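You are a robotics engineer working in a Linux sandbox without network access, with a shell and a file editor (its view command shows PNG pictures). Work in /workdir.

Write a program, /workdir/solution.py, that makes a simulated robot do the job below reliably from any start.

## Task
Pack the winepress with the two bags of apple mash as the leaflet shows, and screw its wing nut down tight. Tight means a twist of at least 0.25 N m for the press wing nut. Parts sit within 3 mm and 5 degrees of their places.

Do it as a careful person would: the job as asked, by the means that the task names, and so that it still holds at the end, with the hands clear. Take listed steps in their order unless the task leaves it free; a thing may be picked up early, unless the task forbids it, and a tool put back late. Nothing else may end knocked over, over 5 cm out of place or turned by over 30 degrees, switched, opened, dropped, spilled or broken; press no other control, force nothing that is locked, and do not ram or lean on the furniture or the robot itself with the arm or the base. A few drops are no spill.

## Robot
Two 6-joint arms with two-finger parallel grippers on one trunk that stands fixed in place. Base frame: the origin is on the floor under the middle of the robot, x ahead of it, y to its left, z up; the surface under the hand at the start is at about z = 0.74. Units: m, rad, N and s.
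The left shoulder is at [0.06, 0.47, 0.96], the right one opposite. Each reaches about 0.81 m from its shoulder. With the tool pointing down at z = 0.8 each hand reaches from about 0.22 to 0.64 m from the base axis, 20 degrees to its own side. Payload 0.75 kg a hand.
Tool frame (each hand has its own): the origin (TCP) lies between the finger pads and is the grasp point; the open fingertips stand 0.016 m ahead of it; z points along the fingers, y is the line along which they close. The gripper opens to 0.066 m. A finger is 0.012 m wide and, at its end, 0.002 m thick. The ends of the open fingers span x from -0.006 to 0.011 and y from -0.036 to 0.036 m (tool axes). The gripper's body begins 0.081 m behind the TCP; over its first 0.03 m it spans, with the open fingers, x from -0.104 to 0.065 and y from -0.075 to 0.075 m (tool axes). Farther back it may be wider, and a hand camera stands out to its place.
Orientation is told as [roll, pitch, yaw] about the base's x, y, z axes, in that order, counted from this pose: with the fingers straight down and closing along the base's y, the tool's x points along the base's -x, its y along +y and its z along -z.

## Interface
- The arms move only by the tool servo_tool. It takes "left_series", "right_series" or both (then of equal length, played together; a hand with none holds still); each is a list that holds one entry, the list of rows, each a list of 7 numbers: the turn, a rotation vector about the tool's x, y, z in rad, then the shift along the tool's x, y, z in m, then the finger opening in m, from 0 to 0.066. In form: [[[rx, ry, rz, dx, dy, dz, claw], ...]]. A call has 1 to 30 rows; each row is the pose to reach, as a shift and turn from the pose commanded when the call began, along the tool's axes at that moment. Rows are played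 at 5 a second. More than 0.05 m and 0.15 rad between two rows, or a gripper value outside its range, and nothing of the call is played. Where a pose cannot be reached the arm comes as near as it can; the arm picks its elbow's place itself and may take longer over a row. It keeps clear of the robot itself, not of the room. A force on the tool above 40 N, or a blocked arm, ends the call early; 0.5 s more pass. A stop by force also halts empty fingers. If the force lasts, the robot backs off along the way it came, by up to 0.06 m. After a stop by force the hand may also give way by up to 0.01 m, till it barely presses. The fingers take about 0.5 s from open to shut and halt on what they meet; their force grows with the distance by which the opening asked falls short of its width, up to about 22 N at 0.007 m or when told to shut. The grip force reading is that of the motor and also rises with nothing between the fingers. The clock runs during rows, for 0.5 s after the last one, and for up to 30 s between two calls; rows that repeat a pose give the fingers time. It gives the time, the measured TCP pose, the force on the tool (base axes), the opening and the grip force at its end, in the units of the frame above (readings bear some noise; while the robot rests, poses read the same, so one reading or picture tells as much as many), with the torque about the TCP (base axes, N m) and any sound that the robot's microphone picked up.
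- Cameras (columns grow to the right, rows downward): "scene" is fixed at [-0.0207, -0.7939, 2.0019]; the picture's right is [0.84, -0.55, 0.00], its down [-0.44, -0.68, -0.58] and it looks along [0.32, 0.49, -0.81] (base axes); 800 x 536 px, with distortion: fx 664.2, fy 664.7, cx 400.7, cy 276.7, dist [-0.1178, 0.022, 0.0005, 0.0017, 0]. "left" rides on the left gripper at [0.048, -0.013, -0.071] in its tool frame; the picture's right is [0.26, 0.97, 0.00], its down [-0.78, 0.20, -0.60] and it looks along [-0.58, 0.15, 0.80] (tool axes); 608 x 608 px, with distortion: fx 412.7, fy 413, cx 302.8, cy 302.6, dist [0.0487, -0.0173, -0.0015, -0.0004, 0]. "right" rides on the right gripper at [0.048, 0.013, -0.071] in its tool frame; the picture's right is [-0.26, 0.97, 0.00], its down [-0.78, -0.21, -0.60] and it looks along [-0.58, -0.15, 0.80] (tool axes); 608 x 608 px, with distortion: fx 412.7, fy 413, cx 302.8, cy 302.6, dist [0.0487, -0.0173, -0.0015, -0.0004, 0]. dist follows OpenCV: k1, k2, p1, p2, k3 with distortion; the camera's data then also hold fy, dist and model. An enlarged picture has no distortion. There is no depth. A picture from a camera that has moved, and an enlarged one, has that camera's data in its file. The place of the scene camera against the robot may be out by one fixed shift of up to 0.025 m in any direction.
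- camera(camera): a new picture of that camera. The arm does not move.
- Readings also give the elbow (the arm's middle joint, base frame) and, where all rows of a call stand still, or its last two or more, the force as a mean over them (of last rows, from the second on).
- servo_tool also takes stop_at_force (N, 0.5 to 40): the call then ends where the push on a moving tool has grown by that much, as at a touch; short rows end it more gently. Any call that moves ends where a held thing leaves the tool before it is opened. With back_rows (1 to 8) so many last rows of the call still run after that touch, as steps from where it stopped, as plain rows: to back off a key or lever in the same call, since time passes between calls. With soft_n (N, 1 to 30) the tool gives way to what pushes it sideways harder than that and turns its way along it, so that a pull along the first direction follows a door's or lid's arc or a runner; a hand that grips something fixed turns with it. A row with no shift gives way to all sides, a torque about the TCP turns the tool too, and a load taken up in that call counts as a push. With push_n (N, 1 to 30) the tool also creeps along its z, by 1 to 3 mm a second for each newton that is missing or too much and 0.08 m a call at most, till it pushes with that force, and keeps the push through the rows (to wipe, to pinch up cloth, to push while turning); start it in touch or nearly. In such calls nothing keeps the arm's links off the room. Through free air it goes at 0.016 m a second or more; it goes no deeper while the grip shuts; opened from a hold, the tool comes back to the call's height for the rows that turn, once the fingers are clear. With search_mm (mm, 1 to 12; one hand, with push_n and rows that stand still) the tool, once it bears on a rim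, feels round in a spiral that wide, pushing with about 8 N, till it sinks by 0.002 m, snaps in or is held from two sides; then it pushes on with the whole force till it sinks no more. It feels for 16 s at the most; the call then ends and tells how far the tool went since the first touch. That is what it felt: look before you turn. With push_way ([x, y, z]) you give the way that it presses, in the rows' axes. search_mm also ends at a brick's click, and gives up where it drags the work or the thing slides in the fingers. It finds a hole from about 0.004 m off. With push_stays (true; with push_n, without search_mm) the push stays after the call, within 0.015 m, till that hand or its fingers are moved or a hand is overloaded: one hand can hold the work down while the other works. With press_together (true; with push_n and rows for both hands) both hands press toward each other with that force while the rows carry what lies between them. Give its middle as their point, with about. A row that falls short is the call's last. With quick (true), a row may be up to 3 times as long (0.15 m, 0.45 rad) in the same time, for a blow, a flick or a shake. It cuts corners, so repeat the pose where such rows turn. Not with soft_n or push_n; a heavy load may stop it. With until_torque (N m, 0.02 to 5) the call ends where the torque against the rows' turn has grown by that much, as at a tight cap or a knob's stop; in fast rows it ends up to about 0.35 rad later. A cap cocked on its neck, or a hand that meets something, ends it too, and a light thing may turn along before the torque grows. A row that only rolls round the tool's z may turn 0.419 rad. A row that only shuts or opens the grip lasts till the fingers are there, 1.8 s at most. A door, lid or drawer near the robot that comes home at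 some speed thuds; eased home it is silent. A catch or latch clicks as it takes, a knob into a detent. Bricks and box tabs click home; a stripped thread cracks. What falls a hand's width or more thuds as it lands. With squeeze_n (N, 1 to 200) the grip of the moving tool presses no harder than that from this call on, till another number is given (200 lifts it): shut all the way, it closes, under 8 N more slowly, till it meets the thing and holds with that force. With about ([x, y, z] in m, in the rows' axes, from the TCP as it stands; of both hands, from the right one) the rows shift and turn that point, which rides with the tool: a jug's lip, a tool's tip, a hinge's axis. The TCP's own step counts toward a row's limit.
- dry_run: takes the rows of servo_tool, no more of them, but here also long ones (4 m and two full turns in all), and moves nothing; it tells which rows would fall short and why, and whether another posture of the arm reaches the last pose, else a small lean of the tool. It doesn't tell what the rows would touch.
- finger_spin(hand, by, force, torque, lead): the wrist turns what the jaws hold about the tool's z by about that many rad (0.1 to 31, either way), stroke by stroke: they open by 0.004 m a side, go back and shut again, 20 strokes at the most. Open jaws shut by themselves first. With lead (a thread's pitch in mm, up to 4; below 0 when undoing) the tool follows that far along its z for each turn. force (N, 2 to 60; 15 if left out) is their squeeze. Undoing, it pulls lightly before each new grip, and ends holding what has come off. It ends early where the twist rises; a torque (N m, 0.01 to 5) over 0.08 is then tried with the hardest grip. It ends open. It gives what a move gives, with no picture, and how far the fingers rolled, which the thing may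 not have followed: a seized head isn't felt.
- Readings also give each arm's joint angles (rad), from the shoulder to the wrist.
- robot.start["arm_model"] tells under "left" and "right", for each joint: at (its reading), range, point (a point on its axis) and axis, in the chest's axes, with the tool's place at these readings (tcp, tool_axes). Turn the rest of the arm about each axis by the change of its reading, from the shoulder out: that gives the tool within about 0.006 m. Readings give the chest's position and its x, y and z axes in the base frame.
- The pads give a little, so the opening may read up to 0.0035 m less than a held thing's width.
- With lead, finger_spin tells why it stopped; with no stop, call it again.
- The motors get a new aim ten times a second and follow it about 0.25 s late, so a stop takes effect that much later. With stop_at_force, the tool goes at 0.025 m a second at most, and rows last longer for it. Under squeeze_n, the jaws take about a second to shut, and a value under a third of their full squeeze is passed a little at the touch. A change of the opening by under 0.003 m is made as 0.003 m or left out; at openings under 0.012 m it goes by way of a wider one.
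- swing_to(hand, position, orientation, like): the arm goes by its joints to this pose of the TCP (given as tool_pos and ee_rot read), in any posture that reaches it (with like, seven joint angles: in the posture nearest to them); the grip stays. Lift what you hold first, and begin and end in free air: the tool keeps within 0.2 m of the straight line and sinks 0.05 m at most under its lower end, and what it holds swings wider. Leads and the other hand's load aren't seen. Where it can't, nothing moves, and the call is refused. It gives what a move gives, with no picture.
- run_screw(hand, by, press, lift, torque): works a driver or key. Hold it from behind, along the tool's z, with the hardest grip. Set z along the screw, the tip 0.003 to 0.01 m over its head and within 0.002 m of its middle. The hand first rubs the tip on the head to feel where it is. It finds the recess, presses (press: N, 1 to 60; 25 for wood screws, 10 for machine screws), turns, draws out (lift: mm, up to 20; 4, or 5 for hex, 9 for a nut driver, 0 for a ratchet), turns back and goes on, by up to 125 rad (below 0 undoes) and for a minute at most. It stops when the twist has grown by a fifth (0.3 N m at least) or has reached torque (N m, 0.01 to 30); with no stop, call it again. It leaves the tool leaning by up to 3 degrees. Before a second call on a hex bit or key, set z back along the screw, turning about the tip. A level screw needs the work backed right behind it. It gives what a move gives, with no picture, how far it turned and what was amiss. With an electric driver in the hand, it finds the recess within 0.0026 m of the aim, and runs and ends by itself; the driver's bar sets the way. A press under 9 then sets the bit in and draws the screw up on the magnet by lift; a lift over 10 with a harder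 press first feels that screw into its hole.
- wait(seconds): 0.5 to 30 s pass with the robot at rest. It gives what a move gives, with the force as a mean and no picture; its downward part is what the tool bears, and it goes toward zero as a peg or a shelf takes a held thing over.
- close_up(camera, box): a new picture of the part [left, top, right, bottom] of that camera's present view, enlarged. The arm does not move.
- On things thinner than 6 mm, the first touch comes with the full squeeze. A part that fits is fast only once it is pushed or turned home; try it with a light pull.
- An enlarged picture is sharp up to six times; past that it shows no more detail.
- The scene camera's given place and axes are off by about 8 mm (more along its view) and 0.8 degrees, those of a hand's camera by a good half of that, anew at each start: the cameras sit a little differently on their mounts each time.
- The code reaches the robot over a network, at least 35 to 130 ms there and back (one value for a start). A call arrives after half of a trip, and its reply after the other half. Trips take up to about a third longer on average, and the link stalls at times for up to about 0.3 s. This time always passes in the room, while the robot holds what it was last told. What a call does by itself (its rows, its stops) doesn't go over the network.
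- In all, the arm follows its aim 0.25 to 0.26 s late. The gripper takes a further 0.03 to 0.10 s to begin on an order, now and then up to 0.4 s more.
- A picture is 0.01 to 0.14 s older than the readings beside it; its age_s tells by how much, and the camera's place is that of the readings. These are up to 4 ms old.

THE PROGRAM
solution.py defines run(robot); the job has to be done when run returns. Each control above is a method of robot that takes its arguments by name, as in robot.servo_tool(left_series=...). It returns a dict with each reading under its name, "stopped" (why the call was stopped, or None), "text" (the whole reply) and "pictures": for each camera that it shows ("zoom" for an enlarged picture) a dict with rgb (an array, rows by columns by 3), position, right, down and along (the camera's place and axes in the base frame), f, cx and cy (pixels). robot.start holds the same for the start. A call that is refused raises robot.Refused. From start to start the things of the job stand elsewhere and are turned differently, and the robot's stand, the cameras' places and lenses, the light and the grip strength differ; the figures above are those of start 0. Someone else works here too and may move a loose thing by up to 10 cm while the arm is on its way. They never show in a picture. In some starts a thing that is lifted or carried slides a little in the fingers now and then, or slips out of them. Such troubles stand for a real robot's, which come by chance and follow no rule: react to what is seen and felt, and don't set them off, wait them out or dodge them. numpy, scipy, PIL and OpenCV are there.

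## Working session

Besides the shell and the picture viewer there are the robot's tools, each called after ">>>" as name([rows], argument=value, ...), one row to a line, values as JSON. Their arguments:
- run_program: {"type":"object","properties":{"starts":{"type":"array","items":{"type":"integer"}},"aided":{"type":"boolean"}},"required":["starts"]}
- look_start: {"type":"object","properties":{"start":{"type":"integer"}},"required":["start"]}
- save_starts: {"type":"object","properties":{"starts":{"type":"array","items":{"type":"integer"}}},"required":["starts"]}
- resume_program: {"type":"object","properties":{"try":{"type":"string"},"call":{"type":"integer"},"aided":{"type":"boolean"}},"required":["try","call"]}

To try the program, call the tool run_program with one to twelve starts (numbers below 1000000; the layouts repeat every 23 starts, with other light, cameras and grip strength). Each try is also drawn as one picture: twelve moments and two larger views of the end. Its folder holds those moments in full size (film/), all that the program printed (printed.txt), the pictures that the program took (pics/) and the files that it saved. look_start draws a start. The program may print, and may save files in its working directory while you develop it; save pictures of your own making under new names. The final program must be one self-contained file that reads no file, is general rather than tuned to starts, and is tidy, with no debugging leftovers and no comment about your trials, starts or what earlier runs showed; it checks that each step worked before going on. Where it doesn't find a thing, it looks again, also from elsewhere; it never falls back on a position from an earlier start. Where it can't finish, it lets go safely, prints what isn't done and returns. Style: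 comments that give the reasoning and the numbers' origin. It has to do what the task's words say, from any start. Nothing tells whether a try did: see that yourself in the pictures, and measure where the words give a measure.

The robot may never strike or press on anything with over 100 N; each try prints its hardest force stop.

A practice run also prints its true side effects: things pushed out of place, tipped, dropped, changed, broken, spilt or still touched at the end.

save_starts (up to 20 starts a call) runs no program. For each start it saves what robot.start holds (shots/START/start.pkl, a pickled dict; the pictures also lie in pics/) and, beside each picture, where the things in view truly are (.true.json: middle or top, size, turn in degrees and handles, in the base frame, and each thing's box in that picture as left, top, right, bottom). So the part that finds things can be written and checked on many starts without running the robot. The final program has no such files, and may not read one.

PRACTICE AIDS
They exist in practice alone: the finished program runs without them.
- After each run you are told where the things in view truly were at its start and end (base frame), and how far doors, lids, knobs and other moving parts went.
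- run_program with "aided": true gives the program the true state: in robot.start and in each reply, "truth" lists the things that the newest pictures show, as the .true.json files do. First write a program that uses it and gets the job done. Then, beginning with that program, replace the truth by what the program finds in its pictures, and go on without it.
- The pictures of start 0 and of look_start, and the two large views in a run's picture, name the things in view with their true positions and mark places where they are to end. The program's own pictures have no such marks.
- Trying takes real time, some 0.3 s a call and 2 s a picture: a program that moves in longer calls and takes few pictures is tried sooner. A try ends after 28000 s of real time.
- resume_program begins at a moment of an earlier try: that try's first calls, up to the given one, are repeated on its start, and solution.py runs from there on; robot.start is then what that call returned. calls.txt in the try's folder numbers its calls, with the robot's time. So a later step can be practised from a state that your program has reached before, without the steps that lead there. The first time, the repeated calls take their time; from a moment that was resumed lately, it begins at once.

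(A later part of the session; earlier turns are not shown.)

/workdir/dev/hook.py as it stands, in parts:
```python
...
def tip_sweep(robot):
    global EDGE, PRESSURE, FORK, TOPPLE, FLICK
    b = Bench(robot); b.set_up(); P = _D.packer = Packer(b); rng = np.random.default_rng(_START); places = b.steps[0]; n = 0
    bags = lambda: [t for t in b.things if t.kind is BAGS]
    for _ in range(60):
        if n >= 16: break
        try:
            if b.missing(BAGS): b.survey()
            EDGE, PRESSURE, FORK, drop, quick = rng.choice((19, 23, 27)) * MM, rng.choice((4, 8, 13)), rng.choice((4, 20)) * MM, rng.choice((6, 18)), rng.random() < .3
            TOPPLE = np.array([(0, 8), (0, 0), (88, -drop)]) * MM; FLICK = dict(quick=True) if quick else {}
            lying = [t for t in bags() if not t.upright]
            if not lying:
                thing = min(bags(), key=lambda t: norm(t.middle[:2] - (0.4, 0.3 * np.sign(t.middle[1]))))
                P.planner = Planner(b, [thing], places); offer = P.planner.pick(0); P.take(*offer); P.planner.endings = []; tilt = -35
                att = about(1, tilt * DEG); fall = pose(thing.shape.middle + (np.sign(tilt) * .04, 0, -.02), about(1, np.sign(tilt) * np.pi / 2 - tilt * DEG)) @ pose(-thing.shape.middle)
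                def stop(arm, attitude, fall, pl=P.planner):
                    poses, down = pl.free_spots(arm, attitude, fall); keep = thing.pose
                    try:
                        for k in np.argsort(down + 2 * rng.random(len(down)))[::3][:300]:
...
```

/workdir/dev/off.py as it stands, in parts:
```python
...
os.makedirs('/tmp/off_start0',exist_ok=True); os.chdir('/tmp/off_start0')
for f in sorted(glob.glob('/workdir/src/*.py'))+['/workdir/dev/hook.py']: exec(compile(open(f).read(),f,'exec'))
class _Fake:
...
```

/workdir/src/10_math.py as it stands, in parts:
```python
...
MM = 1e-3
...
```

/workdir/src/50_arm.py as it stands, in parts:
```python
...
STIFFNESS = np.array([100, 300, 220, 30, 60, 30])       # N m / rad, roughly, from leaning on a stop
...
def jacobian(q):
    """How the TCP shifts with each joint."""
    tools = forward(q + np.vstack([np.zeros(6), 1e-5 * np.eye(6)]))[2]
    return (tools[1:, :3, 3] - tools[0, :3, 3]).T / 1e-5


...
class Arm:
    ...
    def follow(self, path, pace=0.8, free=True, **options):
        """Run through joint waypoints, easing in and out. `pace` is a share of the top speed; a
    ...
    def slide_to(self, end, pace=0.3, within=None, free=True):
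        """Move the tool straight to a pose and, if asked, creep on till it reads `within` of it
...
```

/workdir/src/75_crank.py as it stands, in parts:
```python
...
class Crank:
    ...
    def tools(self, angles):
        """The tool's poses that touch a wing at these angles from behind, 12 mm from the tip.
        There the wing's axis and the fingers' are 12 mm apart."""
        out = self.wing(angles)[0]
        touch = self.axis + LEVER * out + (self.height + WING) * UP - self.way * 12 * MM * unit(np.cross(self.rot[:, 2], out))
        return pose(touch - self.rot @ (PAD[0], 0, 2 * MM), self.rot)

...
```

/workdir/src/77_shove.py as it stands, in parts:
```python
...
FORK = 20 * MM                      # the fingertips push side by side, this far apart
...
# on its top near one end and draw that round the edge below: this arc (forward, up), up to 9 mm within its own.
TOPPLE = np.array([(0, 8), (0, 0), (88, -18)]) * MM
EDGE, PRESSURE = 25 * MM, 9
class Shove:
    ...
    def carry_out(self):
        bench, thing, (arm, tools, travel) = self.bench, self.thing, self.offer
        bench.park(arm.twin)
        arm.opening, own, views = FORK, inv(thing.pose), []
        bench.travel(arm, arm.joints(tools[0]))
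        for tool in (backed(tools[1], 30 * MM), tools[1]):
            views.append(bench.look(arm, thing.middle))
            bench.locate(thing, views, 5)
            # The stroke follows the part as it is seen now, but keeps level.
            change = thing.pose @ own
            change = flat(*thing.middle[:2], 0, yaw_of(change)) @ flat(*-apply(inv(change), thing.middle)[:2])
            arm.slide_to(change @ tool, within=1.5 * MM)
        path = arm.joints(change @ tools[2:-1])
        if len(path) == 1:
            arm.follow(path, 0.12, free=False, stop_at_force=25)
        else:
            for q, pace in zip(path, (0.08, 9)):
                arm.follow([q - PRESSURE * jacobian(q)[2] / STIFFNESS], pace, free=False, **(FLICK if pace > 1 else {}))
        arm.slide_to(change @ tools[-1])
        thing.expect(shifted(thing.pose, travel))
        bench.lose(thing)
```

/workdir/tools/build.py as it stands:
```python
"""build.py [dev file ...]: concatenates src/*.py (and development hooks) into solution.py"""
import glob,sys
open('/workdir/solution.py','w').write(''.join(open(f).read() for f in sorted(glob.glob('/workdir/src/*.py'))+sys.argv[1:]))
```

>>> run_program(starts=[11501,11504,11505,11508,11511,11513], aided=true)

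```text
start 11501: the program ran to its end; ended at 633 s after 351 calls; force stops 1, the hardest at 40 N; side effects: none; picture: runs/034_start11501/film.png
truly, at the start (base frame, m): apple mash bag middle [0.346, 0.088, 0.774], turned 105.0 degrees; basket half middle [0.636, 0.295, 0.785], turned 75.0 degrees; locking pin middle [0.321, -0.141, 0.768], turned -74.0 degrees; press board middle [0.337, 0.265, 0.755], turned -51.0 degrees; press block middle [0.313, -0.429, 0.751], turned -124.0 degrees; press block middle [0.586, -0.325, 0.751], turned -85.0 degrees; apple mash bag middle [0.54, 0.122, 0.774], turned -48.0 degrees; basket half middle [0.597, -0.14, 0.785], turned 74.0 degrees; locking pin middle [0.336, -0.191, 0.768], turned -74.0 degrees; press board middle [0.462, 0.316, 0.755], turned -68.0 degrees; press block middle [0.47, -0.283, 0.751], turned -1.0 degrees; press block middle [0.506, -0.38, 0.751], turned 98.0 degrees; press wing nut middle [0.452, -0.201, 0.757], turned 20.0 degrees; pin holder middle [0.328, -0.166, 0.755], turned -74.0 degrees
truly, at the end (base frame, m): apple mash bag middle [0.306, 0.074, 0.774], turned 165.0 degrees; basket half middle [0.636, 0.295, 0.785], turned 75.0 degrees; locking pin middle [0.321, -0.141, 0.768], turned -74.0 degrees; press board middle [0.337, 0.265, 0.755], turned -51.0 degrees; press block middle [0.313, -0.429, 0.751], turned -124.0 degrees; press block middle [0.586, -0.325, 0.751], turned -85.0 degrees; apple mash bag middle [0.664, -0.029, 0.762], turned -79.0 degrees; basket half middle [0.597, -0.14, 0.785], turned 73.0 degrees; locking pin middle [0.336, -0.191, 0.768], turned -74.0 degrees; press board middle [0.462, 0.316, 0.755], turned -68.0 degrees;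 press block middle [0.47, -0.283, 0.751], turned -1.0 degrees; press block middle [0.506, -0.38, 0.751], turned 98.0 degrees; press wing nut middle [0.452, -0.201, 0.757], turned 20.0 degrees; leaflet middle [0.808, -0.056, 0.873], turned -101.0 degrees; pin holder middle [0.328, -0.166, 0.755], turned -74.0 degrees

start 11504: the program ran to its end; ended at 184 s after 78 calls; force stops 0; side effects: none; picture: runs/034_start11504/film.png
truly, at the start (base frame, m): apple mash bag middle [0.337, 0.039, 0.774], turned 159.0 degrees; basket half middle [0.589, -0.052, 0.785], turned -65.0 degrees; locking pin middle [0.331, -0.259, 0.768], turned -107.0 degrees; press board middle [0.545, 0.103, 0.755], turned -23.0 degrees; press block middle [0.51, -0.581, 0.751], turned 40.0 degrees; press block middle [0.647, -0.42, 0.751], turned -102.0 degrees; apple mash bag middle [0.287, 0.211, 0.774], turned -90.0 degrees; basket half middle [0.55, -0.395, 0.785], turned 90.0 degrees; locking pin middle [0.316, -0.308, 0.768], turned -107.0 degrees; press board middle [0.568, 0.245, 0.755], turned 71.0 degrees; press block middle [0.376, -0.544, 0.751], turned -84.0 degrees; press block middle [0.307, -0.468, 0.751], turned 53.0 degrees; press wing nut middle [0.459, -0.325, 0.757], turned 79.0 degrees; pin holder middle [0.323, -0.283, 0.755], turned -107.0 degrees
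truly, at the end (base frame, m): apple mash bag middle [0.337, 0.039, 0.774], turned 159.0 degrees; basket half middle [0.589, -0.052, 0.785], turned -65.0 degrees; locking pin middle [0.331, -0.259, 0.768], turned -107.0 degrees; press board middle [0.545, 0.103, 0.755], turned -23.0 degrees; press block middle [0.51, -0.581, 0.751], turned 40.0 degrees; press block middle [0.647, -0.42, 0.751], turned -102.0 degrees; apple mash bag middle [0.287, 0.211, 0.774], turned -90.0 degrees; basket half middle [0.55, -0.395, 0.785], turned 90.0 degrees; locking pin middle [0.316, -0.308, 0.768], turned -107.0 degrees; press board middle [0.568, 0.245, 0.755], turned 71.0 degrees; press block middle [0.376, -0.544, 0.751], turned -84.0 degrees; press block middle [0.307, -0.468, 0.751], turned 53.0 degrees; press wing nut middle [0.459, -0.325, 0.757], turned 79.0 degrees; leaflet middle [0.79, -0.118, 0.873], turned -93.0 degrees

start 11505: the program ran to its end; ended at 1119 s after 594 calls; force stops 0; side effects: none; picture: runs/034_start11505/film.png
truly, at the start (base frame, m): apple mash bag middle [0.392, 0.115, 0.774], turned -157.0 degrees; basket half middle [0.508, 0.254, 0.785], turned 29.0 degrees; locking pin middle [0.342, -0.099, 0.768], turned -81.0 degrees; press board middle [0.351, 0.393, 0.755], turned 140.0 degrees; press block middle [0.323, -0.421, 0.751], turned -101.0 degrees; press block middle [0.407, -0.398, 0.751], turned 16.0 degrees; apple mash bag middle [0.34, 0.214, 0.774], turned 166.0 degrees; basket half middle [0.622, -0.002, 0.785], turned -97.0 degrees; locking pin middle [0.35, -0.151, 0.768], turned -81.0 degrees; press board middle [0.646, 0.406, 0.755], turned 113.0 degrees; press block middle [0.443, -0.287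, 0.751], turned 180.0 degrees; press block middle [0.563, -0.431, 0.751], turned 127.0 degrees; press wing nut middle [0.729, -0.328, 0.757], turned 75.0 degrees; pin holder middle [0.346, -0.125, 0.755], turned -81.0 degrees
truly, at the end (base frame, m): apple mash bag middle [0.392, 0.115, 0.774], turned -157.0 degrees; basket half middle [0.508, 0.254, 0.785], turned 29.0 degrees; locking pin middle [0.342, -0.099, 0.768], turned -81.0 degrees; press board middle [0.351, 0.393, 0.755], turned 140.0 degrees; press block middle [0.323, -0.421, 0.751], turned -101.0 degrees; press block middle [0.407, -0.398, 0.751], turned 16.0 degrees; apple mash bag middle [0.345, 0.21, 0.762], turned 170.0 degrees; basket half middle [0.622, -0.002, 0.785], turned -97.0 degrees; locking pin middle [0.35, -0.151, 0.768], turned -81.0 degrees; press board middle [0.646, 0.406, 0.755], turned 113.0 degrees; press block middle [0.443, -0.287, 0.751], turned 180.0 degrees; press block middle [0.563, -0.431, 0.751], turned 127.0 degrees; press wing nut middle [0.729, -0.328, 0.757], turned 75.0 degrees; pin holder middle [0.346, -0.125, 0.755], turned -81.0 degrees

start 11508: the program ran to its end; ended at 1335 s after 694 calls; force stops 0; side effects: none; picture: runs/034_start11508/film.png
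truly, at the start (base frame, m): apple mash bag middle [0.461, 0.085, 0.774], turned 71.0 degrees; basket half middle [0.625, 0.012, 0.785], turned 105.0 degrees; locking pin middle [0.375, -0.301, 0.768], turned -102.0 degrees; press board middle [0.353, 0.212, 0.755], turned -91.0 degrees; press block middle [0.294, -0.379, 0.751], turned -87.0 degrees; press block middle [0.378, -0.549, 0.751], turned -116.0 degrees; apple mash bag middle [0.378, -0.225, 0.774], turned -11.0 degrees; basket half middle [0.63, -0.568, 0.785], turned -166.0 degrees; locking pin middle [0.364, -0.352, 0.768], turned -102.0 degrees; press board middle [0.577, 0.275, 0.755], turned 109.0 degrees; press block middle [0.412, -0.448, 0.751], turned 154.0 degrees; press block middle [0.639, -0.31, 0.751], turned 49.0 degrees; press wing nut middle [0.468, -0.334, 0.757], turned 90.0 degrees; pin holder middle [0.37, -0.327, 0.755], turned -102.0 degrees
truly, at the end (base frame, m): apple mash bag middle [0.502, 0.075, 0.762], turned -92.0 degrees; basket half middle [0.625, 0.012, 0.785], turned 105.0 degrees; locking pin middle [0.375, -0.301, 0.768], turned -102.0 degrees; press board middle [0.353, 0.212, 0.755], turned -91.0 degrees; press block middle [0.294, -0.379, 0.751], turned -87.0 degrees; press block middle [0.378, -0.549, 0.751], turned -116.0 degrees; apple mash bag middle [0.394, -0.002, 0.774], turned -89.0 degrees; basket half middle [0.63, -0.568, 0.785], turned -166.0 degrees; locking pin middle [0.364, -0.352, 0.768], turned -102.0 degrees; press board middle [0.577, 0.275, 0.755], turned 109.0 degrees; press block middle [0.412, -0.448, 0.751], turned 154.0 degrees; press block middle [0.639, -0.31, 0.751], turned 49.0 degrees; press wing nut middle [0.468, -0.334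, 0.757], turned 90.0 degrees

start 11511: the program ran to its end; ended at 1249 s after 663 calls; force stops 0; side effects: none; picture: runs/034_start11511/film.png
truly, at the start (base frame, m): apple mash bag middle [0.304, -0.085, 0.774], turned 136.0 degrees; basket half middle [0.547, -0.022, 0.785], turned 57.0 degrees; locking pin middle [0.297, -0.331, 0.768], turned -82.0 degrees; press board middle [0.581, 0.219, 0.755], turned 167.0 degrees; press block middle [0.291, -0.542, 0.751], turned 96.0 degrees; press block middle [0.582, -0.467, 0.751], turned -24.0 degrees; apple mash bag middle [0.571, 0.112, 0.774], turned 4.0 degrees; basket half middle [0.626, -0.246, 0.785], turned 89.0 degrees; locking pin middle [0.305, -0.383, 0.768], turned -82.0 degrees; press board middle [0.444, 0.262, 0.755], turned 97.0 degrees; press block middle [0.558, -0.387, 0.751], turned 38.0 degrees; press block middle [0.421, -0.528, 0.751], turned -123.0 degrees; press wing nut middle [0.415, -0.349, 0.757], turned -97.0 degrees; pin holder middle [0.301, -0.357, 0.755], turned -82.0 degrees
truly, at the end (base frame, m): apple mash bag middle [0.359, 0.001, 0.774], turned -100.0 degrees; basket half middle [0.547, -0.022, 0.785], turned 57.0 degrees; locking pin middle [0.297, -0.331, 0.768], turned -82.0 degrees; press board middle [0.581, 0.219, 0.755], turned 167.0 degrees; press block middle [0.291, -0.542, 0.751], turned 96.0 degrees; press block middle [0.582, -0.467, 0.751], turned -24.0 degrees; apple mash bag middle [0.443, 0.095, 0.762], turned -105.0 degrees; basket half middle [0.626, -0.246, 0.785], turned 89.0 degrees; locking pin middle [0.305, -0.383, 0.768], turned -82.0 degrees; press board middle [0.444, 0.262, 0.755], turned 97.0 degrees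; press block middle [0.558, -0.387, 0.751], turned 38.0 degrees; press block middle [0.421, -0.528, 0.751], turned -123.0 degrees; press wing nut middle [0.415, -0.349, 0.757], turned -97.0 degrees; pin holder middle [0.301, -0.357, 0.755], turned -82.0 degrees

start 11513: the program ran to its end; ended at 1081 s after 570 calls; force stops 0; side effects: none; picture: runs/034_start11513/film.png
truly, at the start (base frame, m): apple mash bag middle [0.342, 0.001, 0.774], turned 103.0 degrees; basket half middle [0.623, 0.059, 0.785], turned -125.0 degrees; locking pin middle [0.331, -0.209, 0.768], turned -77.0 degrees; press board middle [0.356, 0.249, 0.755], turned 113.0 degrees; press block middle [0.409, -0.333, 0.751], turned 172.0 degrees; press block middle [0.655, -0.449, 0.751], turned -27.0 degrees; apple mash bag middle [0.481, 0.092, 0.774], turned -126.0 degrees; basket half middle [0.652, -0.279, 0.785], turned 77.0 degrees; locking pin middle [0.342, -0.259, 0.768], turned -77.0 degrees; press board middle [0.555, 0.218, 0.755], turned 177.0 degrees; press block middle [0.376, -0.509, 0.751], turned 173.0 degrees; press block middle [0.464, -0.408, 0.751], turned 153.0 degrees; press wing nut middle [0.528, -0.236, 0.757], turned 88.0 degrees; pin holder middle [0.336, -0.234, 0.755], turned -77.0 degrees
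truly, at the end (base frame, m): apple mash bag middle [0.342, 0.001, 0.774], turned 103.0 degrees; basket half middle [0.623, 0.059, 0.785], turned -125.0 degrees; locking pin middle [0.331, -0.209, 0.768], turned -77.0 degrees; press board middle [0.356, 0.249, 0.755], turned 113.0 degrees; press block middle [0.409, -0.333, 0.751], turned 172.0 degrees; press block middle [0.655, -0.449, 0.751], turned -27.0 degrees; apple mash bag middle [0.439, 0.192, 0.774], turned 16.0 degrees; basket half middle [0.652, -0.279, 0.785], turned 77.0 degrees; locking pin middle [0.342, -0.259, 0.768], turned -77.0 degrees; press board middle [0.555, 0.218, 0.755], turned 177.0 degrees; press block middle [0.376, -0.509, 0.751], turned 173.0 degrees; press block middle [0.464, -0.408, 0.751], turned 153.0 degrees; press wing nut middle [0.528, -0.236, 0.757], turned 88.0 degrees; pin holder middle [0.336, -0.234, 0.755], turned -77.0 degrees
```

```bash
cd /workdir; for d in runs/034_*; do echo == $d; grep -E "TROUBLE|TRIAL|Trace|Error|None" $d/log.txt | cut -d' ' -f3- | cut -c1-130 | sed 's/  */ /g'; done
```

```text
== runs/034_start11501
TROUBLE f105 the left arm was stopped: stopped in row 2 (left hand): the force on the tool passed its limit at 40 N (the readings 
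TRIAL up 1 end -1 edge 19 F 13 fork 20 drop 6 quick 0 radial 0.6 lean 0 side 0 Fz 21 moved 2 -2 -> lies 1
TRIAL up 1 end 1 edge 27 F 13 fork 4 drop 6 quick 0 radial 0.6 lean 0 side 0 Fz 21 moved -2 1 -> lies 1
TRIAL up 1 end 1 edge 27 F 13 fork 20 drop 18 quick 0 radial 0.6 lean 0 side 0 Fz 19 moved 55 2 -> STANDS
TROUBLE f275 the bag is not where it was
SHOVE bag [ 0.65 -0.01 0.76] None
== runs/034_start11504
MADE OUT f125 bag None
SHOVE bag [ 0.79 -0.32 0.76] None
== runs/034_start11505
TRIAL up 1 end 1 edge 23 F 4 fork 20 drop 6 quick 0 radial 0.3 lean 0 side 0 Fz 11 moved -1 -1 -> lies 1
TRIAL up 1 end 1 edge 27 F 8 fork 20 drop 18 quick 0 radial 0.3 lean 0 side 0 Fz 14 moved -1 1 -> lies 1
TRIAL up 1 end 1 edge 19 F 8 fork 4 drop 6 quick 1 radial 0.3 lean 0 side 0 Fz 18 moved 55 2 -> STANDS
TROUBLE f246 the bag is not where it was
TRIAL up 1 end 1 edge 23 F 13 fork 4 drop 18 quick 0 radial 0.2 lean 0 side 0 Fz 24 moved 54 -0 -> STANDS
TRIAL up 1 end 1 edge 27 F 8 fork 20 drop 18 quick 1 radial 0.3 lean 0 side 12 Fz 18 moved 54 2 -> STANDS
TRIAL up 1 end -1 edge 23 F 13 fork 4 drop 6 quick 1 radial -0.5 lean 0 side 0 Fz 25 moved -2 -0 -> lies 1
TRIAL up 1 end -1 edge 19 F 4 fork 4 drop 6 quick 0 radial -0.5 lean 0 side 0 Fz 12 moved 1 -1 -> lies 1
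TRIAL up 1 end -1 edge 27 F 4 fork 4 drop 6 quick 1 radial -0.5 lean 0 side 0 Fz 10 moved -1 1 -> lies 1
TRIAL up 1 end -1 edge 27 F 13 fork 20 drop 18 quick 1 radial -0.5 lean 0 side 0 Fz 23 moved -2 -1 -> lies 1
TRIAL up 1 end -1 edge 19 F 4 fork 20 drop 18 quick 0 radial -0.5 lean 0 side 0 Fz 10 moved -2 0 -> lies 1
TRIAL up 1 end -1 edge 19 F 13 fork 20 drop 6 quick 0 radial -0.5 lean 0 side 0 Fz 25 moved -2 -0 -> lies 1
TRIAL up 1 end -1 edge 19 F 4 fork 4 drop 6 quick 1 radial -0.5 lean 0 side 0 Fz 9 moved 0 0 -> lies 1
TRIAL up 1 end -1 edge 19 F 8 fork 4 drop 6 quick 0 radial -0.5 lean 0 side 0 Fz 17 moved -1 0 -> lies 1
TRIAL up 1 end -1 edge 27 F 13 fork 4 drop 18 quick 1 radial -0.5 lean 0 side 0 Fz 17 moved 1 -2 -> lies 1
TRIAL up 1 end 1 edge 19 F 4 fork 20 drop 18 quick 1 radial -0.5 lean 0 side 0 Fz 10 moved -1 1 -> lies 1
TRIAL up 1 end -1 edge 23 F 13 fork 20 drop 18 quick 0 radial -0.5 lean 0 side 0 Fz 23 moved -2 -1 -> lies 1
== runs/034_start11508
TRIAL up 1 end -1 edge 27 F 4 fork 20 drop 18 quick 0 radial 0.5 lean 0 side 24 Fz 10 moved 54 -1 -> STANDS
TRIAL up 1 end -1 edge 23 F 13 fork 20 drop 18 quick 0 radial -0.9 lean 0 side 0 Fz 20 moved 52 -2 -> STANDS
TROUBLE f216 the left arm fell short of its goal
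TRIAL up 1 end 1 edge 27 F 13 fork 4 drop 18 quick 0 radial -0.6 lean 0 side 0 Fz 20 moved 54 -2 -> STANDS
TRIAL up 1 end -1 edge 27 F 8 fork 20 drop 6 quick 1 radial -0.9 lean -12 side 0 Fz 15 moved -1 -0 -> lies 1
TRIAL up 1 end 1 edge 27 F 4 fork 20 drop 6 quick 1 radial -0.9 lean -12 side 0 Fz 14 moved -0 1 -> lies 1
TRIAL up 1 end -1 edge 23 F 4 fork 4 drop 18 quick 1 radial -0.9 lean -12 side -0 Fz 17 moved -1 -1 -> lies 1
TRIAL up 1 end -1 edge 19 F 4 fork 20 drop 18 quick 1 radial -0.9 lean -12 side -0 Fz 15 moved -2 0 -> lies 1
TRIAL up 1 end -1 edge 19 F 4 fork 20 drop 6 quick 0 radial -0.9 lean -12 side 0 Fz 15 moved -2 -0 -> lies 1
TRIAL up 1 end -1 edge 23 F 8 fork 4 drop 6 quick 0 radial -0.9 lean -12 side 0 Fz 18 moved -2 0 -> lies 1
TRIAL up 1 end -1 edge 27 F 13 fork 4 drop 18 quick 0 radial -0.9 lean -12 side 0 Fz 20 moved 2 1 -> lies 1
TRIAL up 1 end -1 edge 19 F 4 fork 4 drop 6 quick 1 radial -0.9 lean -12 side 0 Fz 16 moved 0 -1 -> lies 1
TRIAL up 1 end -1 edge 23 F 13 fork 20 drop 6 quick 0 radial -0.9 lean -12 side -0 Fz 19 moved -2 0 -> lies 1
TRIAL up 1 end -1 edge 19 F 13 fork 4 drop 6 quick 0 radial -0.9 lean -12 side -0 Fz 22 moved 51 -1 -> STANDS
TRIAL up 1 end 1 edge 27 F 8 fork 4 drop 18 quick 0 radial 0.1 lean 0 side 0 Fz 19 moved 53 -1 -> STANDS
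TRIAL up 1 end -1 edge 27 F 4 fork 4 drop 6 quick 1 radial -0.8 lean -12 side 0 Fz 13 moved -0 2 -> lies 1
TRIAL up 1 end -1 edge 23 F 4 fork 20 drop 18 quick 0 radial -0.8 lean -12 side 0 Fz 11 moved -1 0 -> lies 1
== runs/034_start11511
TRIAL up 1 end 1 edge 19 F 4 fork 4 drop 6 quick 0 radial 0.2 lean 0 side 0 Fz 11 moved 5 7 -> lies 1
TRIAL up 1 end 1 edge 23 F 8 fork 20 drop 6 quick 0 radial 0.3 lean 0 side 12 Fz 15 moved 2 2 -> lies 1
TRIAL up 1 end 1 edge 19 F 13 fork 20 drop 6 quick 0 radial 0.3 lean 0 side 12 Fz 18 moved 56 3 -> STANDS
TRIAL up 1 end 1 edge 19 F 8 fork 20 drop 6 quick 0 radial -1.0 lean -12 side -0 Fz 19 moved -2 -0 -> lies 1
TRIAL up 1 end 1 edge 19 F 13 fork 20 drop 18 quick 0 radial -1.0 lean -12 side 0 Fz 23 moved 53 -1 -> STANDS
TRIAL up 1 end -1 edge 19 F 4 fork 4 drop 6 quick 1 radial -0.9 lean -12 side 0 Fz 16 moved -1 0 -> lies 1
TRIAL up 1 end 1 edge 19 F 8 fork 20 drop 6 quick 0 radial -0.9 lean -12 side -0 Fz 20 moved 0 0 -> lies 1
TRIAL up 1 end 1 edge 23 F 13 fork 4 drop 6 quick 0 radial -0.9 lean -12 side -0 Fz 24 moved -2 -0 -> lies 1
TRIAL up 1 end 1 edge 19 F 13 fork 20 drop 6 quick 0 radial -0.9 lean -12 side 0 Fz 23 moved 53 -2 -> STANDS
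TRIAL up 1 end 1 edge 19 F 4 fork 4 drop 6 quick 0 radial 0.7 lean 0 side 12 Fz 12 moved 54 0 -> STANDS
TRIAL up 1 end 1 edge 19 F 4 fork 20 drop 6 quick 1 radial -0.9 lean 0 side 0 Fz 11 moved -2 0 -> lies 1
TRIAL up 1 end 1 edge 19 F 13 fork 20 drop 18 quick 0 radial -0.9 lean 0 side 0 Fz 23 moved -2 1 -> lies 1
TRIAL up 1 end 1 edge 19 F 13 fork 20 drop 6 quick 0 radial -0.9 lean 0 side 0 Fz 23 moved -1 -1 -> lies 1
TRIAL up 1 end -1 edge 27 F 4 fork 4 drop 18 quick 0 radial -0.9 lean 0 side 0 Fz 15 moved -2 -1 -> lies 1
TRIAL up 1 end -1 edge 23 F 13 fork 4 drop 18 quick 1 radial -0.9 lean 0 side 0 Fz 20 moved -1 1 -> lies 1
TRIAL up 1 end -1 edge 27 F 8 fork 20 drop 6 quick 0 radial -0.9 lean 0 side 0 Fz 18 moved -2 -1 -> lies 1
== runs/034_start11513
TRIAL up 1 end -1 edge 27 F 8 fork 4 drop 18 quick 0 radial -0.7 lean 0 side 0 Fz 17 moved -1 -1 -> lies 1
TRIAL up 1 end -1 edge 27 F 8 fork 20 drop 6 quick 0 radial -0.7 lean 0 side 0 Fz 11 moved -2 1 -> lies 1
TRIAL up 1 end 1 edge 19 F 4 fork 20 drop 6 quick 1 radial -0.7 lean 0 side 0 Fz 10 moved 1 0 -> lies 1
MADE OUT f248 bag None
TRIAL up 1 end -1 edge 23 F 13 fork 20 drop 18 quick 1 radial -0.7 lean 0 side 0 Fz 20 moved 52 -2 -> STANDS
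TRIAL up 1 end 1 edge 27 F 8 fork 4 drop 18 quick 0 radial -0.8 lean 0 side 0 Fz 15 moved 0 -1 -> lies 1
TRIAL up 1 end 1 edge 27 F 13 fork 20 drop 6 quick 0 radial -0.8 lean 0 side 0 Fz 20 moved 1 0 -> lies 1
TRIAL up 1 end 1 edge 27 F 13 fork 20 drop 18 quick 0 radial -0.8 lean 0 side 0 Fz 18 moved 3 -1 -> lies 1
TRIAL up 1 end 1 edge 23 F 13 fork 4 drop 6 quick 0 radial -0.8 lean 0 side 0 Fz 22 moved -1 1 -> lies 1
TRIAL up 1 end 1 edge 27 F 8 fork 4 drop 6 quick 0 radial -0.8 lean 0 side 0 Fz 14 moved 2 1 -> lies 1
TRIAL up 1 end 1 edge 19 F 13 fork 20 drop 6 quick 0 radial -0.8 lean 0 side 0 Fz 19 moved -1 -0 -> lies 1
TRIAL up 1 end -1 edge 19 F 4 fork 20 drop 6 quick 0 radial -0.8 lean 0 side 0 Fz 15 moved 4 -2 -> lies 1
TRIAL up 1 end 1 edge 19 F 8 fork 20 drop 6 quick 0 radial -0.8 lean 0 side 0 Fz 15 moved -1 0 -> lies 1
TRIAL up 1 end 1 edge 23 F 8 fork 20 drop 6 quick 1 radial -0.8 lean 0 side 0 Fz 18 moved -0 2 -> lies 1
TRIAL up 1 end 1 edge 23 F 4 fork 4 drop 6 quick 0 radial -0.8 lean 0 side 0 Fz 10 moved -0 -1 -> lies 1
TRIAL up 1 end -1 edge 19 F 8 fork 4 drop 6 quick 1 radial -0.8 lean 0 side 0 Fz 18 moved 0 0 -> lies 1
MADE OUT f746 bag None
TRIAL up 1 end 1 edge 19 F 13 fork 4 drop 18 quick 0 radial -0.8 lean 0 side 0 Fz 22 moved 53 -2 -> STANDS
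```

```bash
cd /workdir && python3 - <<'E'
import sys; sys.path.insert(0,'/workdir/tools'); from ed import *
sub('77',"[(0, 8), (0, 0), (88, -18)]) * MM","[(0, 8), (0, 0), (45, -14), (85, -20)]) * MM")
cut('77',"            for q, pace in zip(path, (0.08, 9)):","        arm.slide_to(change @ tools[-1])","""            path[:2] -= [PRESSURE * jacobian(q)[2] / STIFFNESS for q in path[:2]]
            arm.follow(path[:1], 0.08, free=False)
            arm.follow(path[1:], 4, free=False, quick=True)
""")
cut('/workdir/dev/hook.py',"            EDGE, PRESSURE, FORK, drop, quick =","            lying = [t","""            EDGE, PRESSURE, FORK, drop, quick = rng.choice((9, 14, 19)) * MM, rng.choice((10, 16)), 20 * MM, rng.choice((8, 17)), 1
            TOPPLE = np.array([(0, 8), (0, 0), (45, -drop), (85, -20)]) * MM
""")
sub('/workdir/dev/hook.py',"if n >= 16: break","if n >= 10: break")
E
python3 tools/build.py dev/hook.py; grep -n "TROUBLE\|locate" runs/034_start11505/log.txt | grep -B3 -A1 TROUBLE | cut -c1-150; grep -B6 -A3 "fell short" runs/034_start11508/log.txt | cut -c1-250
```

```text
77:[165 329]   locate f202 bag 253 0.92 err (0.4 0.6 1.0 | -0.2 t0.4)
78:[167 331]   locate f203 bag 428 0.92 err (0.3 0.7 0.6 | -0.0 t0.6)
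88:[196 385]   locate f245 bag 73 1.00 err (1.2 0.2 3.5 | 179.2 t88.2)
90:[200 389] TROUBLE f246 the bag is not where it was
91:[200 389]   locate f246 bag 165 0.47 err (66.4 15.4 3.5 | 179.2 t88.2)
[186 394]   locate f208 bag 259 0.97 err (1.0 4.7 5.6 | -179.2 t0.5)
[190 398]   locate f209 bag 435 0.97 err (1.2 4.8 5.5 | -179.2 t0.6)
[194 403]   load f210 True 0.95 slid <0.1 -0.1 -0.2 | -0.4 0.1 0.2> err (0.9 4.6 4.3 | -179.7 t0.5)  w 43.1 F [ 1.6 -1.1 -4. ]
[194 403] SHOVE bag [0.44 0.11 0.76] ('left', 'travel', array([0.01, 0.04, 0.  ]), 'z', array([ 0.,  0., -1.]), 'n', 5)
[198 416]   load f216 True 0.84 slid <0.2 -0.3 -0.4 | -0.2 -0.1 0.1> err (0.6 -2.0 3.8 | 179.8 t35.1)  w 43.1 F [ 0.7 -1.  -1.2]
[205 426] SHORT left hand out of reach, approached as far as the arm can row 1 (row 1: the arm can't take that pose from this posture; short by 0.0 m and 0.052 rad) [array([-0.55,  0.79,  1.37, -0.8 ,  0.92,  0.18])]
[207 429] TROUBLE f216 the left arm fell short of its goal
[215 436] LOSE bag [0.44 0.11 0.74]
[221 450] EXAMINE [0.44 0.12 0.76] 3
[221 450] MADE OUT f249 bag [0.44 0.12 0.77] up [1.   0.03 0.01] err [2. 1. 4.] tilt 90
```

>>> run_program(starts=[11505,11508,11511,11513], aided=true)

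```text
start 11505: the program ran to its end; ended at 998 s after 517 calls; force stops 5, the hardest at 46 N; side effects: none; picture: runs/035_start11505/film.png
truly, at the start (base frame, m): apple mash bag middle [0.392, 0.115, 0.774], turned -157.0 degrees; basket half middle [0.508, 0.254, 0.785], turned 29.0 degrees; locking pin middle [0.342, -0.099, 0.768], turned -81.0 degrees; press board middle [0.351, 0.393, 0.755], turned 140.0 degrees; press block middle [0.323, -0.421, 0.751], turned -101.0 degrees; press block middle [0.407, -0.398, 0.751], turned 16.0 degrees; apple mash bag middle [0.34, 0.214, 0.774], turned 166.0 degrees; basket half middle [0.622, -0.002, 0.785], turned -97.0 degrees; locking pin middle [0.35, -0.151, 0.768], turned -81.0 degrees; press board middle [0.646, 0.406, 0.755], turned 113.0 degrees; press block middle [0.443, -0.287, 0.751], turned 180.0 degrees; press block middle [0.563, -0.431, 0.751], turned 127.0 degrees; press wing nut middle [0.729, -0.328, 0.757], turned 75.0 degrees; pin holder middle [0.346, -0.125, 0.755], turned -81.0 degrees
truly, at the end (base frame, m): apple mash bag middle [0.392, 0.115, 0.774], turned -157.0 degrees; basket half middle [0.538, 0.26, 0.785], turned 48.0 degrees; locking pin middle [0.342, -0.099, 0.768], turned -81.0 degrees; press board middle [0.351, 0.393, 0.755], turned 140.0 degrees; press block middle [0.323, -0.421, 0.751], turned -101.0 degrees; press block middle [0.407, -0.398, 0.751], turned 16.0 degrees; apple mash bag middle [0.448, 0.271, 0.762], turned 118.0 degrees; basket half middle [0.622, -0.002, 0.785], turned -97.0 degrees; locking pin middle [0.35, -0.151, 0.768], turned -81.0 degrees; press board middle [0.646, 0.406, 0.755], turned 113.0 degrees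; press block middle [0.443, -0.287, 0.751], turned 180.0 degrees; press block middle [0.563, -0.431, 0.751], turned 127.0 degrees; press wing nut middle [0.729, -0.328, 0.757], turned 75.0 degrees; pin holder middle [0.346, -0.125, 0.755], turned -81.0 degrees

start 11508: the program ran to its end; ended at 925 s after 451 calls; force stops 1, the hardest at 40 N; side effects: none; picture: runs/035_start11508/film.png
truly, at the start (base frame, m): apple mash bag middle [0.461, 0.085, 0.774], turned 71.0 degrees; basket half middle [0.625, 0.012, 0.785], turned 105.0 degrees; locking pin middle [0.375, -0.301, 0.768], turned -102.0 degrees; press board middle [0.353, 0.212, 0.755], turned -91.0 degrees; press block middle [0.294, -0.379, 0.751], turned -87.0 degrees; press block middle [0.378, -0.549, 0.751], turned -116.0 degrees; apple mash bag middle [0.378, -0.225, 0.774], turned -11.0 degrees; basket half middle [0.63, -0.568, 0.785], turned -166.0 degrees; locking pin middle [0.364, -0.352, 0.768], turned -102.0 degrees; press board middle [0.577, 0.275, 0.755], turned 109.0 degrees; press block middle [0.412, -0.448, 0.751], turned 154.0 degrees; press block middle [0.639, -0.31, 0.751], turned 49.0 degrees; press wing nut middle [0.468, -0.334, 0.757], turned 90.0 degrees; pin holder middle [0.37, -0.327, 0.755], turned -102.0 degrees
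truly, at the end (base frame, m): apple mash bag middle [0.393, 0.055, 0.774], turned -91.0 degrees; basket half middle [0.625, 0.012, 0.785], turned 105.0 degrees; locking pin middle [0.375, -0.301, 0.768], turned -102.0 degrees; press board middle [0.353, 0.212, 0.755], turned -91.0 degrees; press block middle [0.294, -0.379, 0.751], turned -87.0 degrees; press block middle [0.378, -0.549, 0.751], turned -116.0 degrees; apple mash bag middle [0.568, -0.429, 0.762], turned -47.0 degrees; basket half middle [0.63, -0.568, 0.785], turned -166.0 degrees; locking pin middle [0.364, -0.352, 0.768], turned -102.0 degrees; press board middle [0.577, 0.275, 0.755], turned 109.0 degrees; press block middle [0.412, -0.448, 0.751], turned 154.0 degrees; press block middle [0.639, -0.31, 0.751], turned 49.0 degrees; press wing nut middle [0.468, -0.334, 0.757], turned 90.0 degrees; pin holder middle [0.37, -0.327, 0.755], turned -102.0 degrees

start 11511: the program ran to its end; ended at 683 s after 329 calls; force stops 0; side effects: none; picture: runs/035_start11511/film.png
truly, at the start (base frame, m): apple mash bag middle [0.304, -0.085, 0.774], turned 136.0 degrees; basket half middle [0.547, -0.022, 0.785], turned 57.0 degrees; locking pin middle [0.297, -0.331, 0.768], turned -82.0 degrees; press board middle [0.581, 0.219, 0.755], turned 167.0 degrees; press block middle [0.291, -0.542, 0.751], turned 96.0 degrees; press block middle [0.582, -0.467, 0.751], turned -24.0 degrees; apple mash bag middle [0.571, 0.112, 0.774], turned 4.0 degrees; basket half middle [0.626, -0.246, 0.785], turned 89.0 degrees; locking pin middle [0.305, -0.383, 0.768], turned -82.0 degrees; press board middle [0.444, 0.262, 0.755], turned 97.0 degrees; press block middle [0.558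, -0.387, 0.751], turned 38.0 degrees; press block middle [0.421, -0.528, 0.751], turned -123.0 degrees; press wing nut middle [0.415, -0.349, 0.757], turned -97.0 degrees; pin holder middle [0.301, -0.357, 0.755], turned -82.0 degrees
truly, at the end (base frame, m): apple mash bag middle [0.372, 0.054, 0.762], turned 0.0 degrees; basket half middle [0.547, -0.022, 0.785], turned 57.0 degrees; locking pin middle [0.297, -0.331, 0.768], turned -82.0 degrees; press board middle [0.581, 0.219, 0.755], turned 167.0 degrees; press block middle [0.291, -0.542, 0.751], turned 96.0 degrees; press block middle [0.582, -0.467, 0.751], turned -24.0 degrees; apple mash bag middle [0.571, 0.112, 0.774], turned 4.0 degrees; basket half middle [0.626, -0.246, 0.785], turned 89.0 degrees; locking pin middle [0.305, -0.383, 0.768], turned -82.0 degrees; press board middle [0.444, 0.262, 0.755], turned 97.0 degrees; press block middle [0.558, -0.387, 0.751], turned 38.0 degrees; press block middle [0.421, -0.528, 0.751], turned -123.0 degrees; press wing nut middle [0.415, -0.349, 0.757], turned -97.0 degrees; pin holder middle [0.301, -0.357, 0.755], turned -82.0 degrees

start 11513: the program ran to its end; ended at 1200 s after 634 calls; force stops 0; side effects: none; picture: runs/035_start11513/film.png
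truly, at the start (base frame, m): apple mash bag middle [0.342, 0.001, 0.774], turned 103.0 degrees; basket half middle [0.623, 0.059, 0.785], turned -125.0 degrees; locking pin middle [0.331, -0.209, 0.768], turned -77.0 degrees; press board middle [0.356, 0.249, 0.755], turned 113.0 degrees; press block middle [0.409, -0.333, 0.751], turned 172.0 degrees; press block middle [0.655, -0.449, 0.751], turned -27.0 degrees; apple mash bag middle [0.481, 0.092, 0.774], turned -126.0 degrees; basket half middle [0.652, -0.279, 0.785], turned 77.0 degrees; locking pin middle [0.342, -0.259, 0.768], turned -77.0 degrees; press board middle [0.555, 0.218, 0.755], turned 177.0 degrees; press block middle [0.376, -0.509, 0.751], turned 173.0 degrees; press block middle [0.464, -0.408, 0.751], turned 153.0 degrees; press wing nut middle [0.528, -0.236, 0.757], turned 88.0 degrees; pin holder middle [0.336, -0.234, 0.755], turned -77.0 degrees
truly, at the end (base frame, m): apple mash bag middle [0.342, 0.001, 0.774], turned 103.0 degrees; basket half middle [0.623, 0.059, 0.785], turned -125.0 degrees; locking pin middle [0.331, -0.209, 0.768], turned -77.0 degrees; press board middle [0.356, 0.249, 0.755], turned 113.0 degrees; press block middle [0.409, -0.333, 0.751], turned 172.0 degrees; press block middle [0.655, -0.449, 0.751], turned -27.0 degrees; apple mash bag middle [0.491, 0.095, 0.762], turned -76.0 degrees; basket half middle [0.652, -0.279, 0.785], turned 77.0 degrees; locking pin middle [0.342, -0.259, 0.768], turned -77.0 degrees; press board middle [0.556, 0.222, 0.755], turned 173.0 degrees; press block middle [0.376, -0.509, 0.751], turned 173.0 degrees; press block middle [0.464, -0.408, 0.751], turned 153.0 degrees; press wing nut middle [0.528, -0.236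, 0.757], turned 88.0 degrees; pin holder middle [0.336, -0.234, 0.755], turned -77.0 degrees
```

```bash
cd /workdir; for d in runs/035_*; do echo == $d; grep -E "TROUBLE|TRIAL|Trace|Error|None" $d/log.txt | cut -d' ' -f3- | cut -c1-130 | sed 's/  */ /g; s/TRIAL up 1 //; s/fork 20 //; s/quick 1 //'; done
```

```text
== runs/035_start11505
TROUBLE f102 the left arm was stopped: stopped in row 2 (left hand): the force on the tool passed its limit at 46 N (the readings 
TROUBLE f137 the left arm was stopped: stopped in row 2 (left hand): the force on the tool passed its limit at 43 N (the readings 
TROUBLE f173 the left arm was stopped: stopped in row 3 (left hand): the force on the tool passed its limit at 41 N (the readings 
end 1 edge 9 F 16 drop 8 radial -0.6 lean 0 side 0 Fz 24 moved 0 1 -> lies 1
end -1 edge 19 F 16 drop 8 radial -0.6 lean 0 side 0 Fz 25 moved -2 0 -> lies 1
TROUBLE f268 the left arm was stopped: stopped in row 3 (left hand): the force on the tool passed its limit at 43 N (the readings 
end -1 edge 14 F 16 drop 8 radial -0.7 lean 0 side 0 Fz 22 moved -2 0 -> lies 1
end 1 edge 14 F 10 drop 17 radial -0.8 lean 0 side 0 Fz 18 moved 53 0 -> STANDS
TROUBLE f428 the bag is not where it was
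TROUBLE f491 the left arm was stopped: stopped in row 3 (left hand): the force on the tool passed its limit at 41 N (the readings 
end 1 edge 9 F 10 drop 8 radial 0.1 lean 0 side 0 Fz 19 moved 69 -45 -> lies 1
end 1 edge 19 F 10 drop 8 radial -0.6 lean 0 side 0 Fz 18 moved -1 -0 -> lies 1
end 1 edge 19 F 16 drop 8 radial -0.6 lean 0 side 0 Fz 25 moved 1 0 -> lies 1
end 1 edge 19 F 10 drop 17 radial -0.6 lean 0 side 0 Fz 17 moved 1 1 -> lies 1
end -1 edge 14 F 10 drop 8 radial -0.6 lean 0 side 0 Fz 17 moved -1 1 -> lies 1
end 1 edge 14 F 10 drop 17 radial -0.6 lean 0 side 0 Fz 18 moved 0 -0 -> lies 1
== runs/035_start11508
TROUBLE f96 the right arm was stopped: stopped in row 3 (right hand): the force on the tool passed its limit at 40 N (the readings
end -1 edge 19 F 16 drop 8 radial 0.6 lean -0 side 12 Fz 23 moved 54 0 -> STANDS
end -1 edge 19 F 16 drop 8 radial -0.7 lean 0 side 0 Fz 20 moved -2 0 -> lies 1
end 1 edge 14 F 10 drop 8 radial -0.7 lean 0 side 0 Fz 18 moved -1 1 -> lies 1
end -1 edge 19 F 16 drop 8 radial -0.7 lean 0 side 0 Fz 26 moved -3 -3 -> lies 1
end 1 edge 9 F 16 drop 17 radial -0.7 lean -12 side 0 Fz 28 moved 53 3 -> STANDS
end 1 edge 9 F 16 drop 17 radial -0.8 lean 0 side 0 Fz 22 moved -1 1 -> lies 1
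end 1 edge 19 F 16 drop 17 radial -0.8 lean 0 side 0 Fz 21 moved -1 -0 -> lies 1
end -1 edge 14 F 10 drop 8 radial -0.8 lean 0 side 0 Fz 17 moved -1 -1 -> lies 1
end 1 edge 19 F 10 drop 8 radial -0.8 lean 0 side 0 Fz 16 moved -1 2 -> lies 1
end -1 edge 9 F 16 drop 8 radial -0.8 lean 0 side 0 Fz 23 moved 1 -1 -> lies 1
== runs/035_start11511
end 1 edge 9 F 10 drop 17 radial -0.8 lean 0 side 0 Fz 17 moved 0 1 -> lies 1
end 1 edge 14 F 10 drop 17 radial -0.8 lean 0 side 0 Fz 19 moved -0 -0 -> lies 1
end 1 edge 19 F 16 drop 17 radial -0.8 lean 0 side 0 Fz 24 moved -2 -0 -> lies 1
end 1 edge 19 F 16 drop 17 radial -0.8 lean 0 side 0 Fz 25 moved 0 1 -> lies 1
end 1 edge 19 F 10 drop 17 radial -0.8 lean 0 side 0 Fz 20 moved -0 -2 -> lies 1
end 1 edge 9 F 16 drop 8 radial -0.8 lean 0 side 0 Fz 24 moved -1 -0 -> lies 1
end 1 edge 19 F 10 drop 17 radial -0.8 lean 0 side 0 Fz 18 moved -1 -0 -> lies 1
end 1 edge 9 F 16 drop 17 radial -0.8 lean 0 side 0 Fz 22 moved 1 0 -> lies 1
end 1 edge 14 F 10 drop 8 radial -0.8 lean 0 side 0 Fz 21 moved -0 0 -> lies 1
end 1 edge 14 F 16 drop 17 radial -0.8 lean 0 side 0 Fz 29 moved -1 -1 -> lies 1
== runs/035_start11513
end 1 edge 14 F 10 drop 17 radial -0.7 lean 0 side 0 Fz 18 moved -2 1 -> lies 1
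MADE OUT f180 bag None
end -1 edge 19 F 16 drop 17 radial -0.7 lean 0 side 0 Fz 22 moved 53 -2 -> STANDS
TROUBLE f208 the left arm was stopped: stopped in row 5 (left hand): the held thing left the tool; the commanded pose is now the m
MADE OUT f242 bag None
TROUBLE f270 the left arm was stopped: stopped in row 16 (left hand): the held thing left the tool; the commanded pose is now the 
MADE OUT f304 bag None
TROUBLE f367 the bag is not where it was
end 1 edge 19 F 10 drop 17 radial -0.5 lean -0 side -12 Fz 19 moved -1 -1 -> lies 1
end 1 edge 9 F 10 drop 8 radial -0.5 lean -12 side 0 Fz 17 moved -0 1 -> lies 1
end -1 edge 19 F 16 drop 17 radial -0.5 lean -12 side 0 Fz 25 moved 53 -1 -> STANDS
TROUBLE f550 the left arm was stopped: stopped in row 21 (left hand): the held thing left the tool; the commanded pose is now the 
TROUBLE f589 the left arm was stopped: stopped in row 7 (left hand): the held thing left the tool; the commanded pose is now the m
MADE OUT f623 bag None
end 1 edge 9 F 16 drop 17 radial 0.5 lean 0 side 0 Fz 22 moved 74 -18 -> lies 1
end 1 edge 19 F 16 drop 8 radial -0.6 lean 0 side 0 Fz 21 moved -1 0 -> lies 1
end -1 edge 9 F 16 drop 8 radial -0.6 lean -12 side -0 Fz 24 moved -2 -1 -> lies 1
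end -1 edge 14 F 16 drop 8 radial -0.6 lean -12 side 0 Fz 21 moved -1 1 -> lies 1
end -1 edge 14 F 16 drop 17 radial -0.6 lean -12 side 0 Fz 21 moved -1 0 -> lies 1
```

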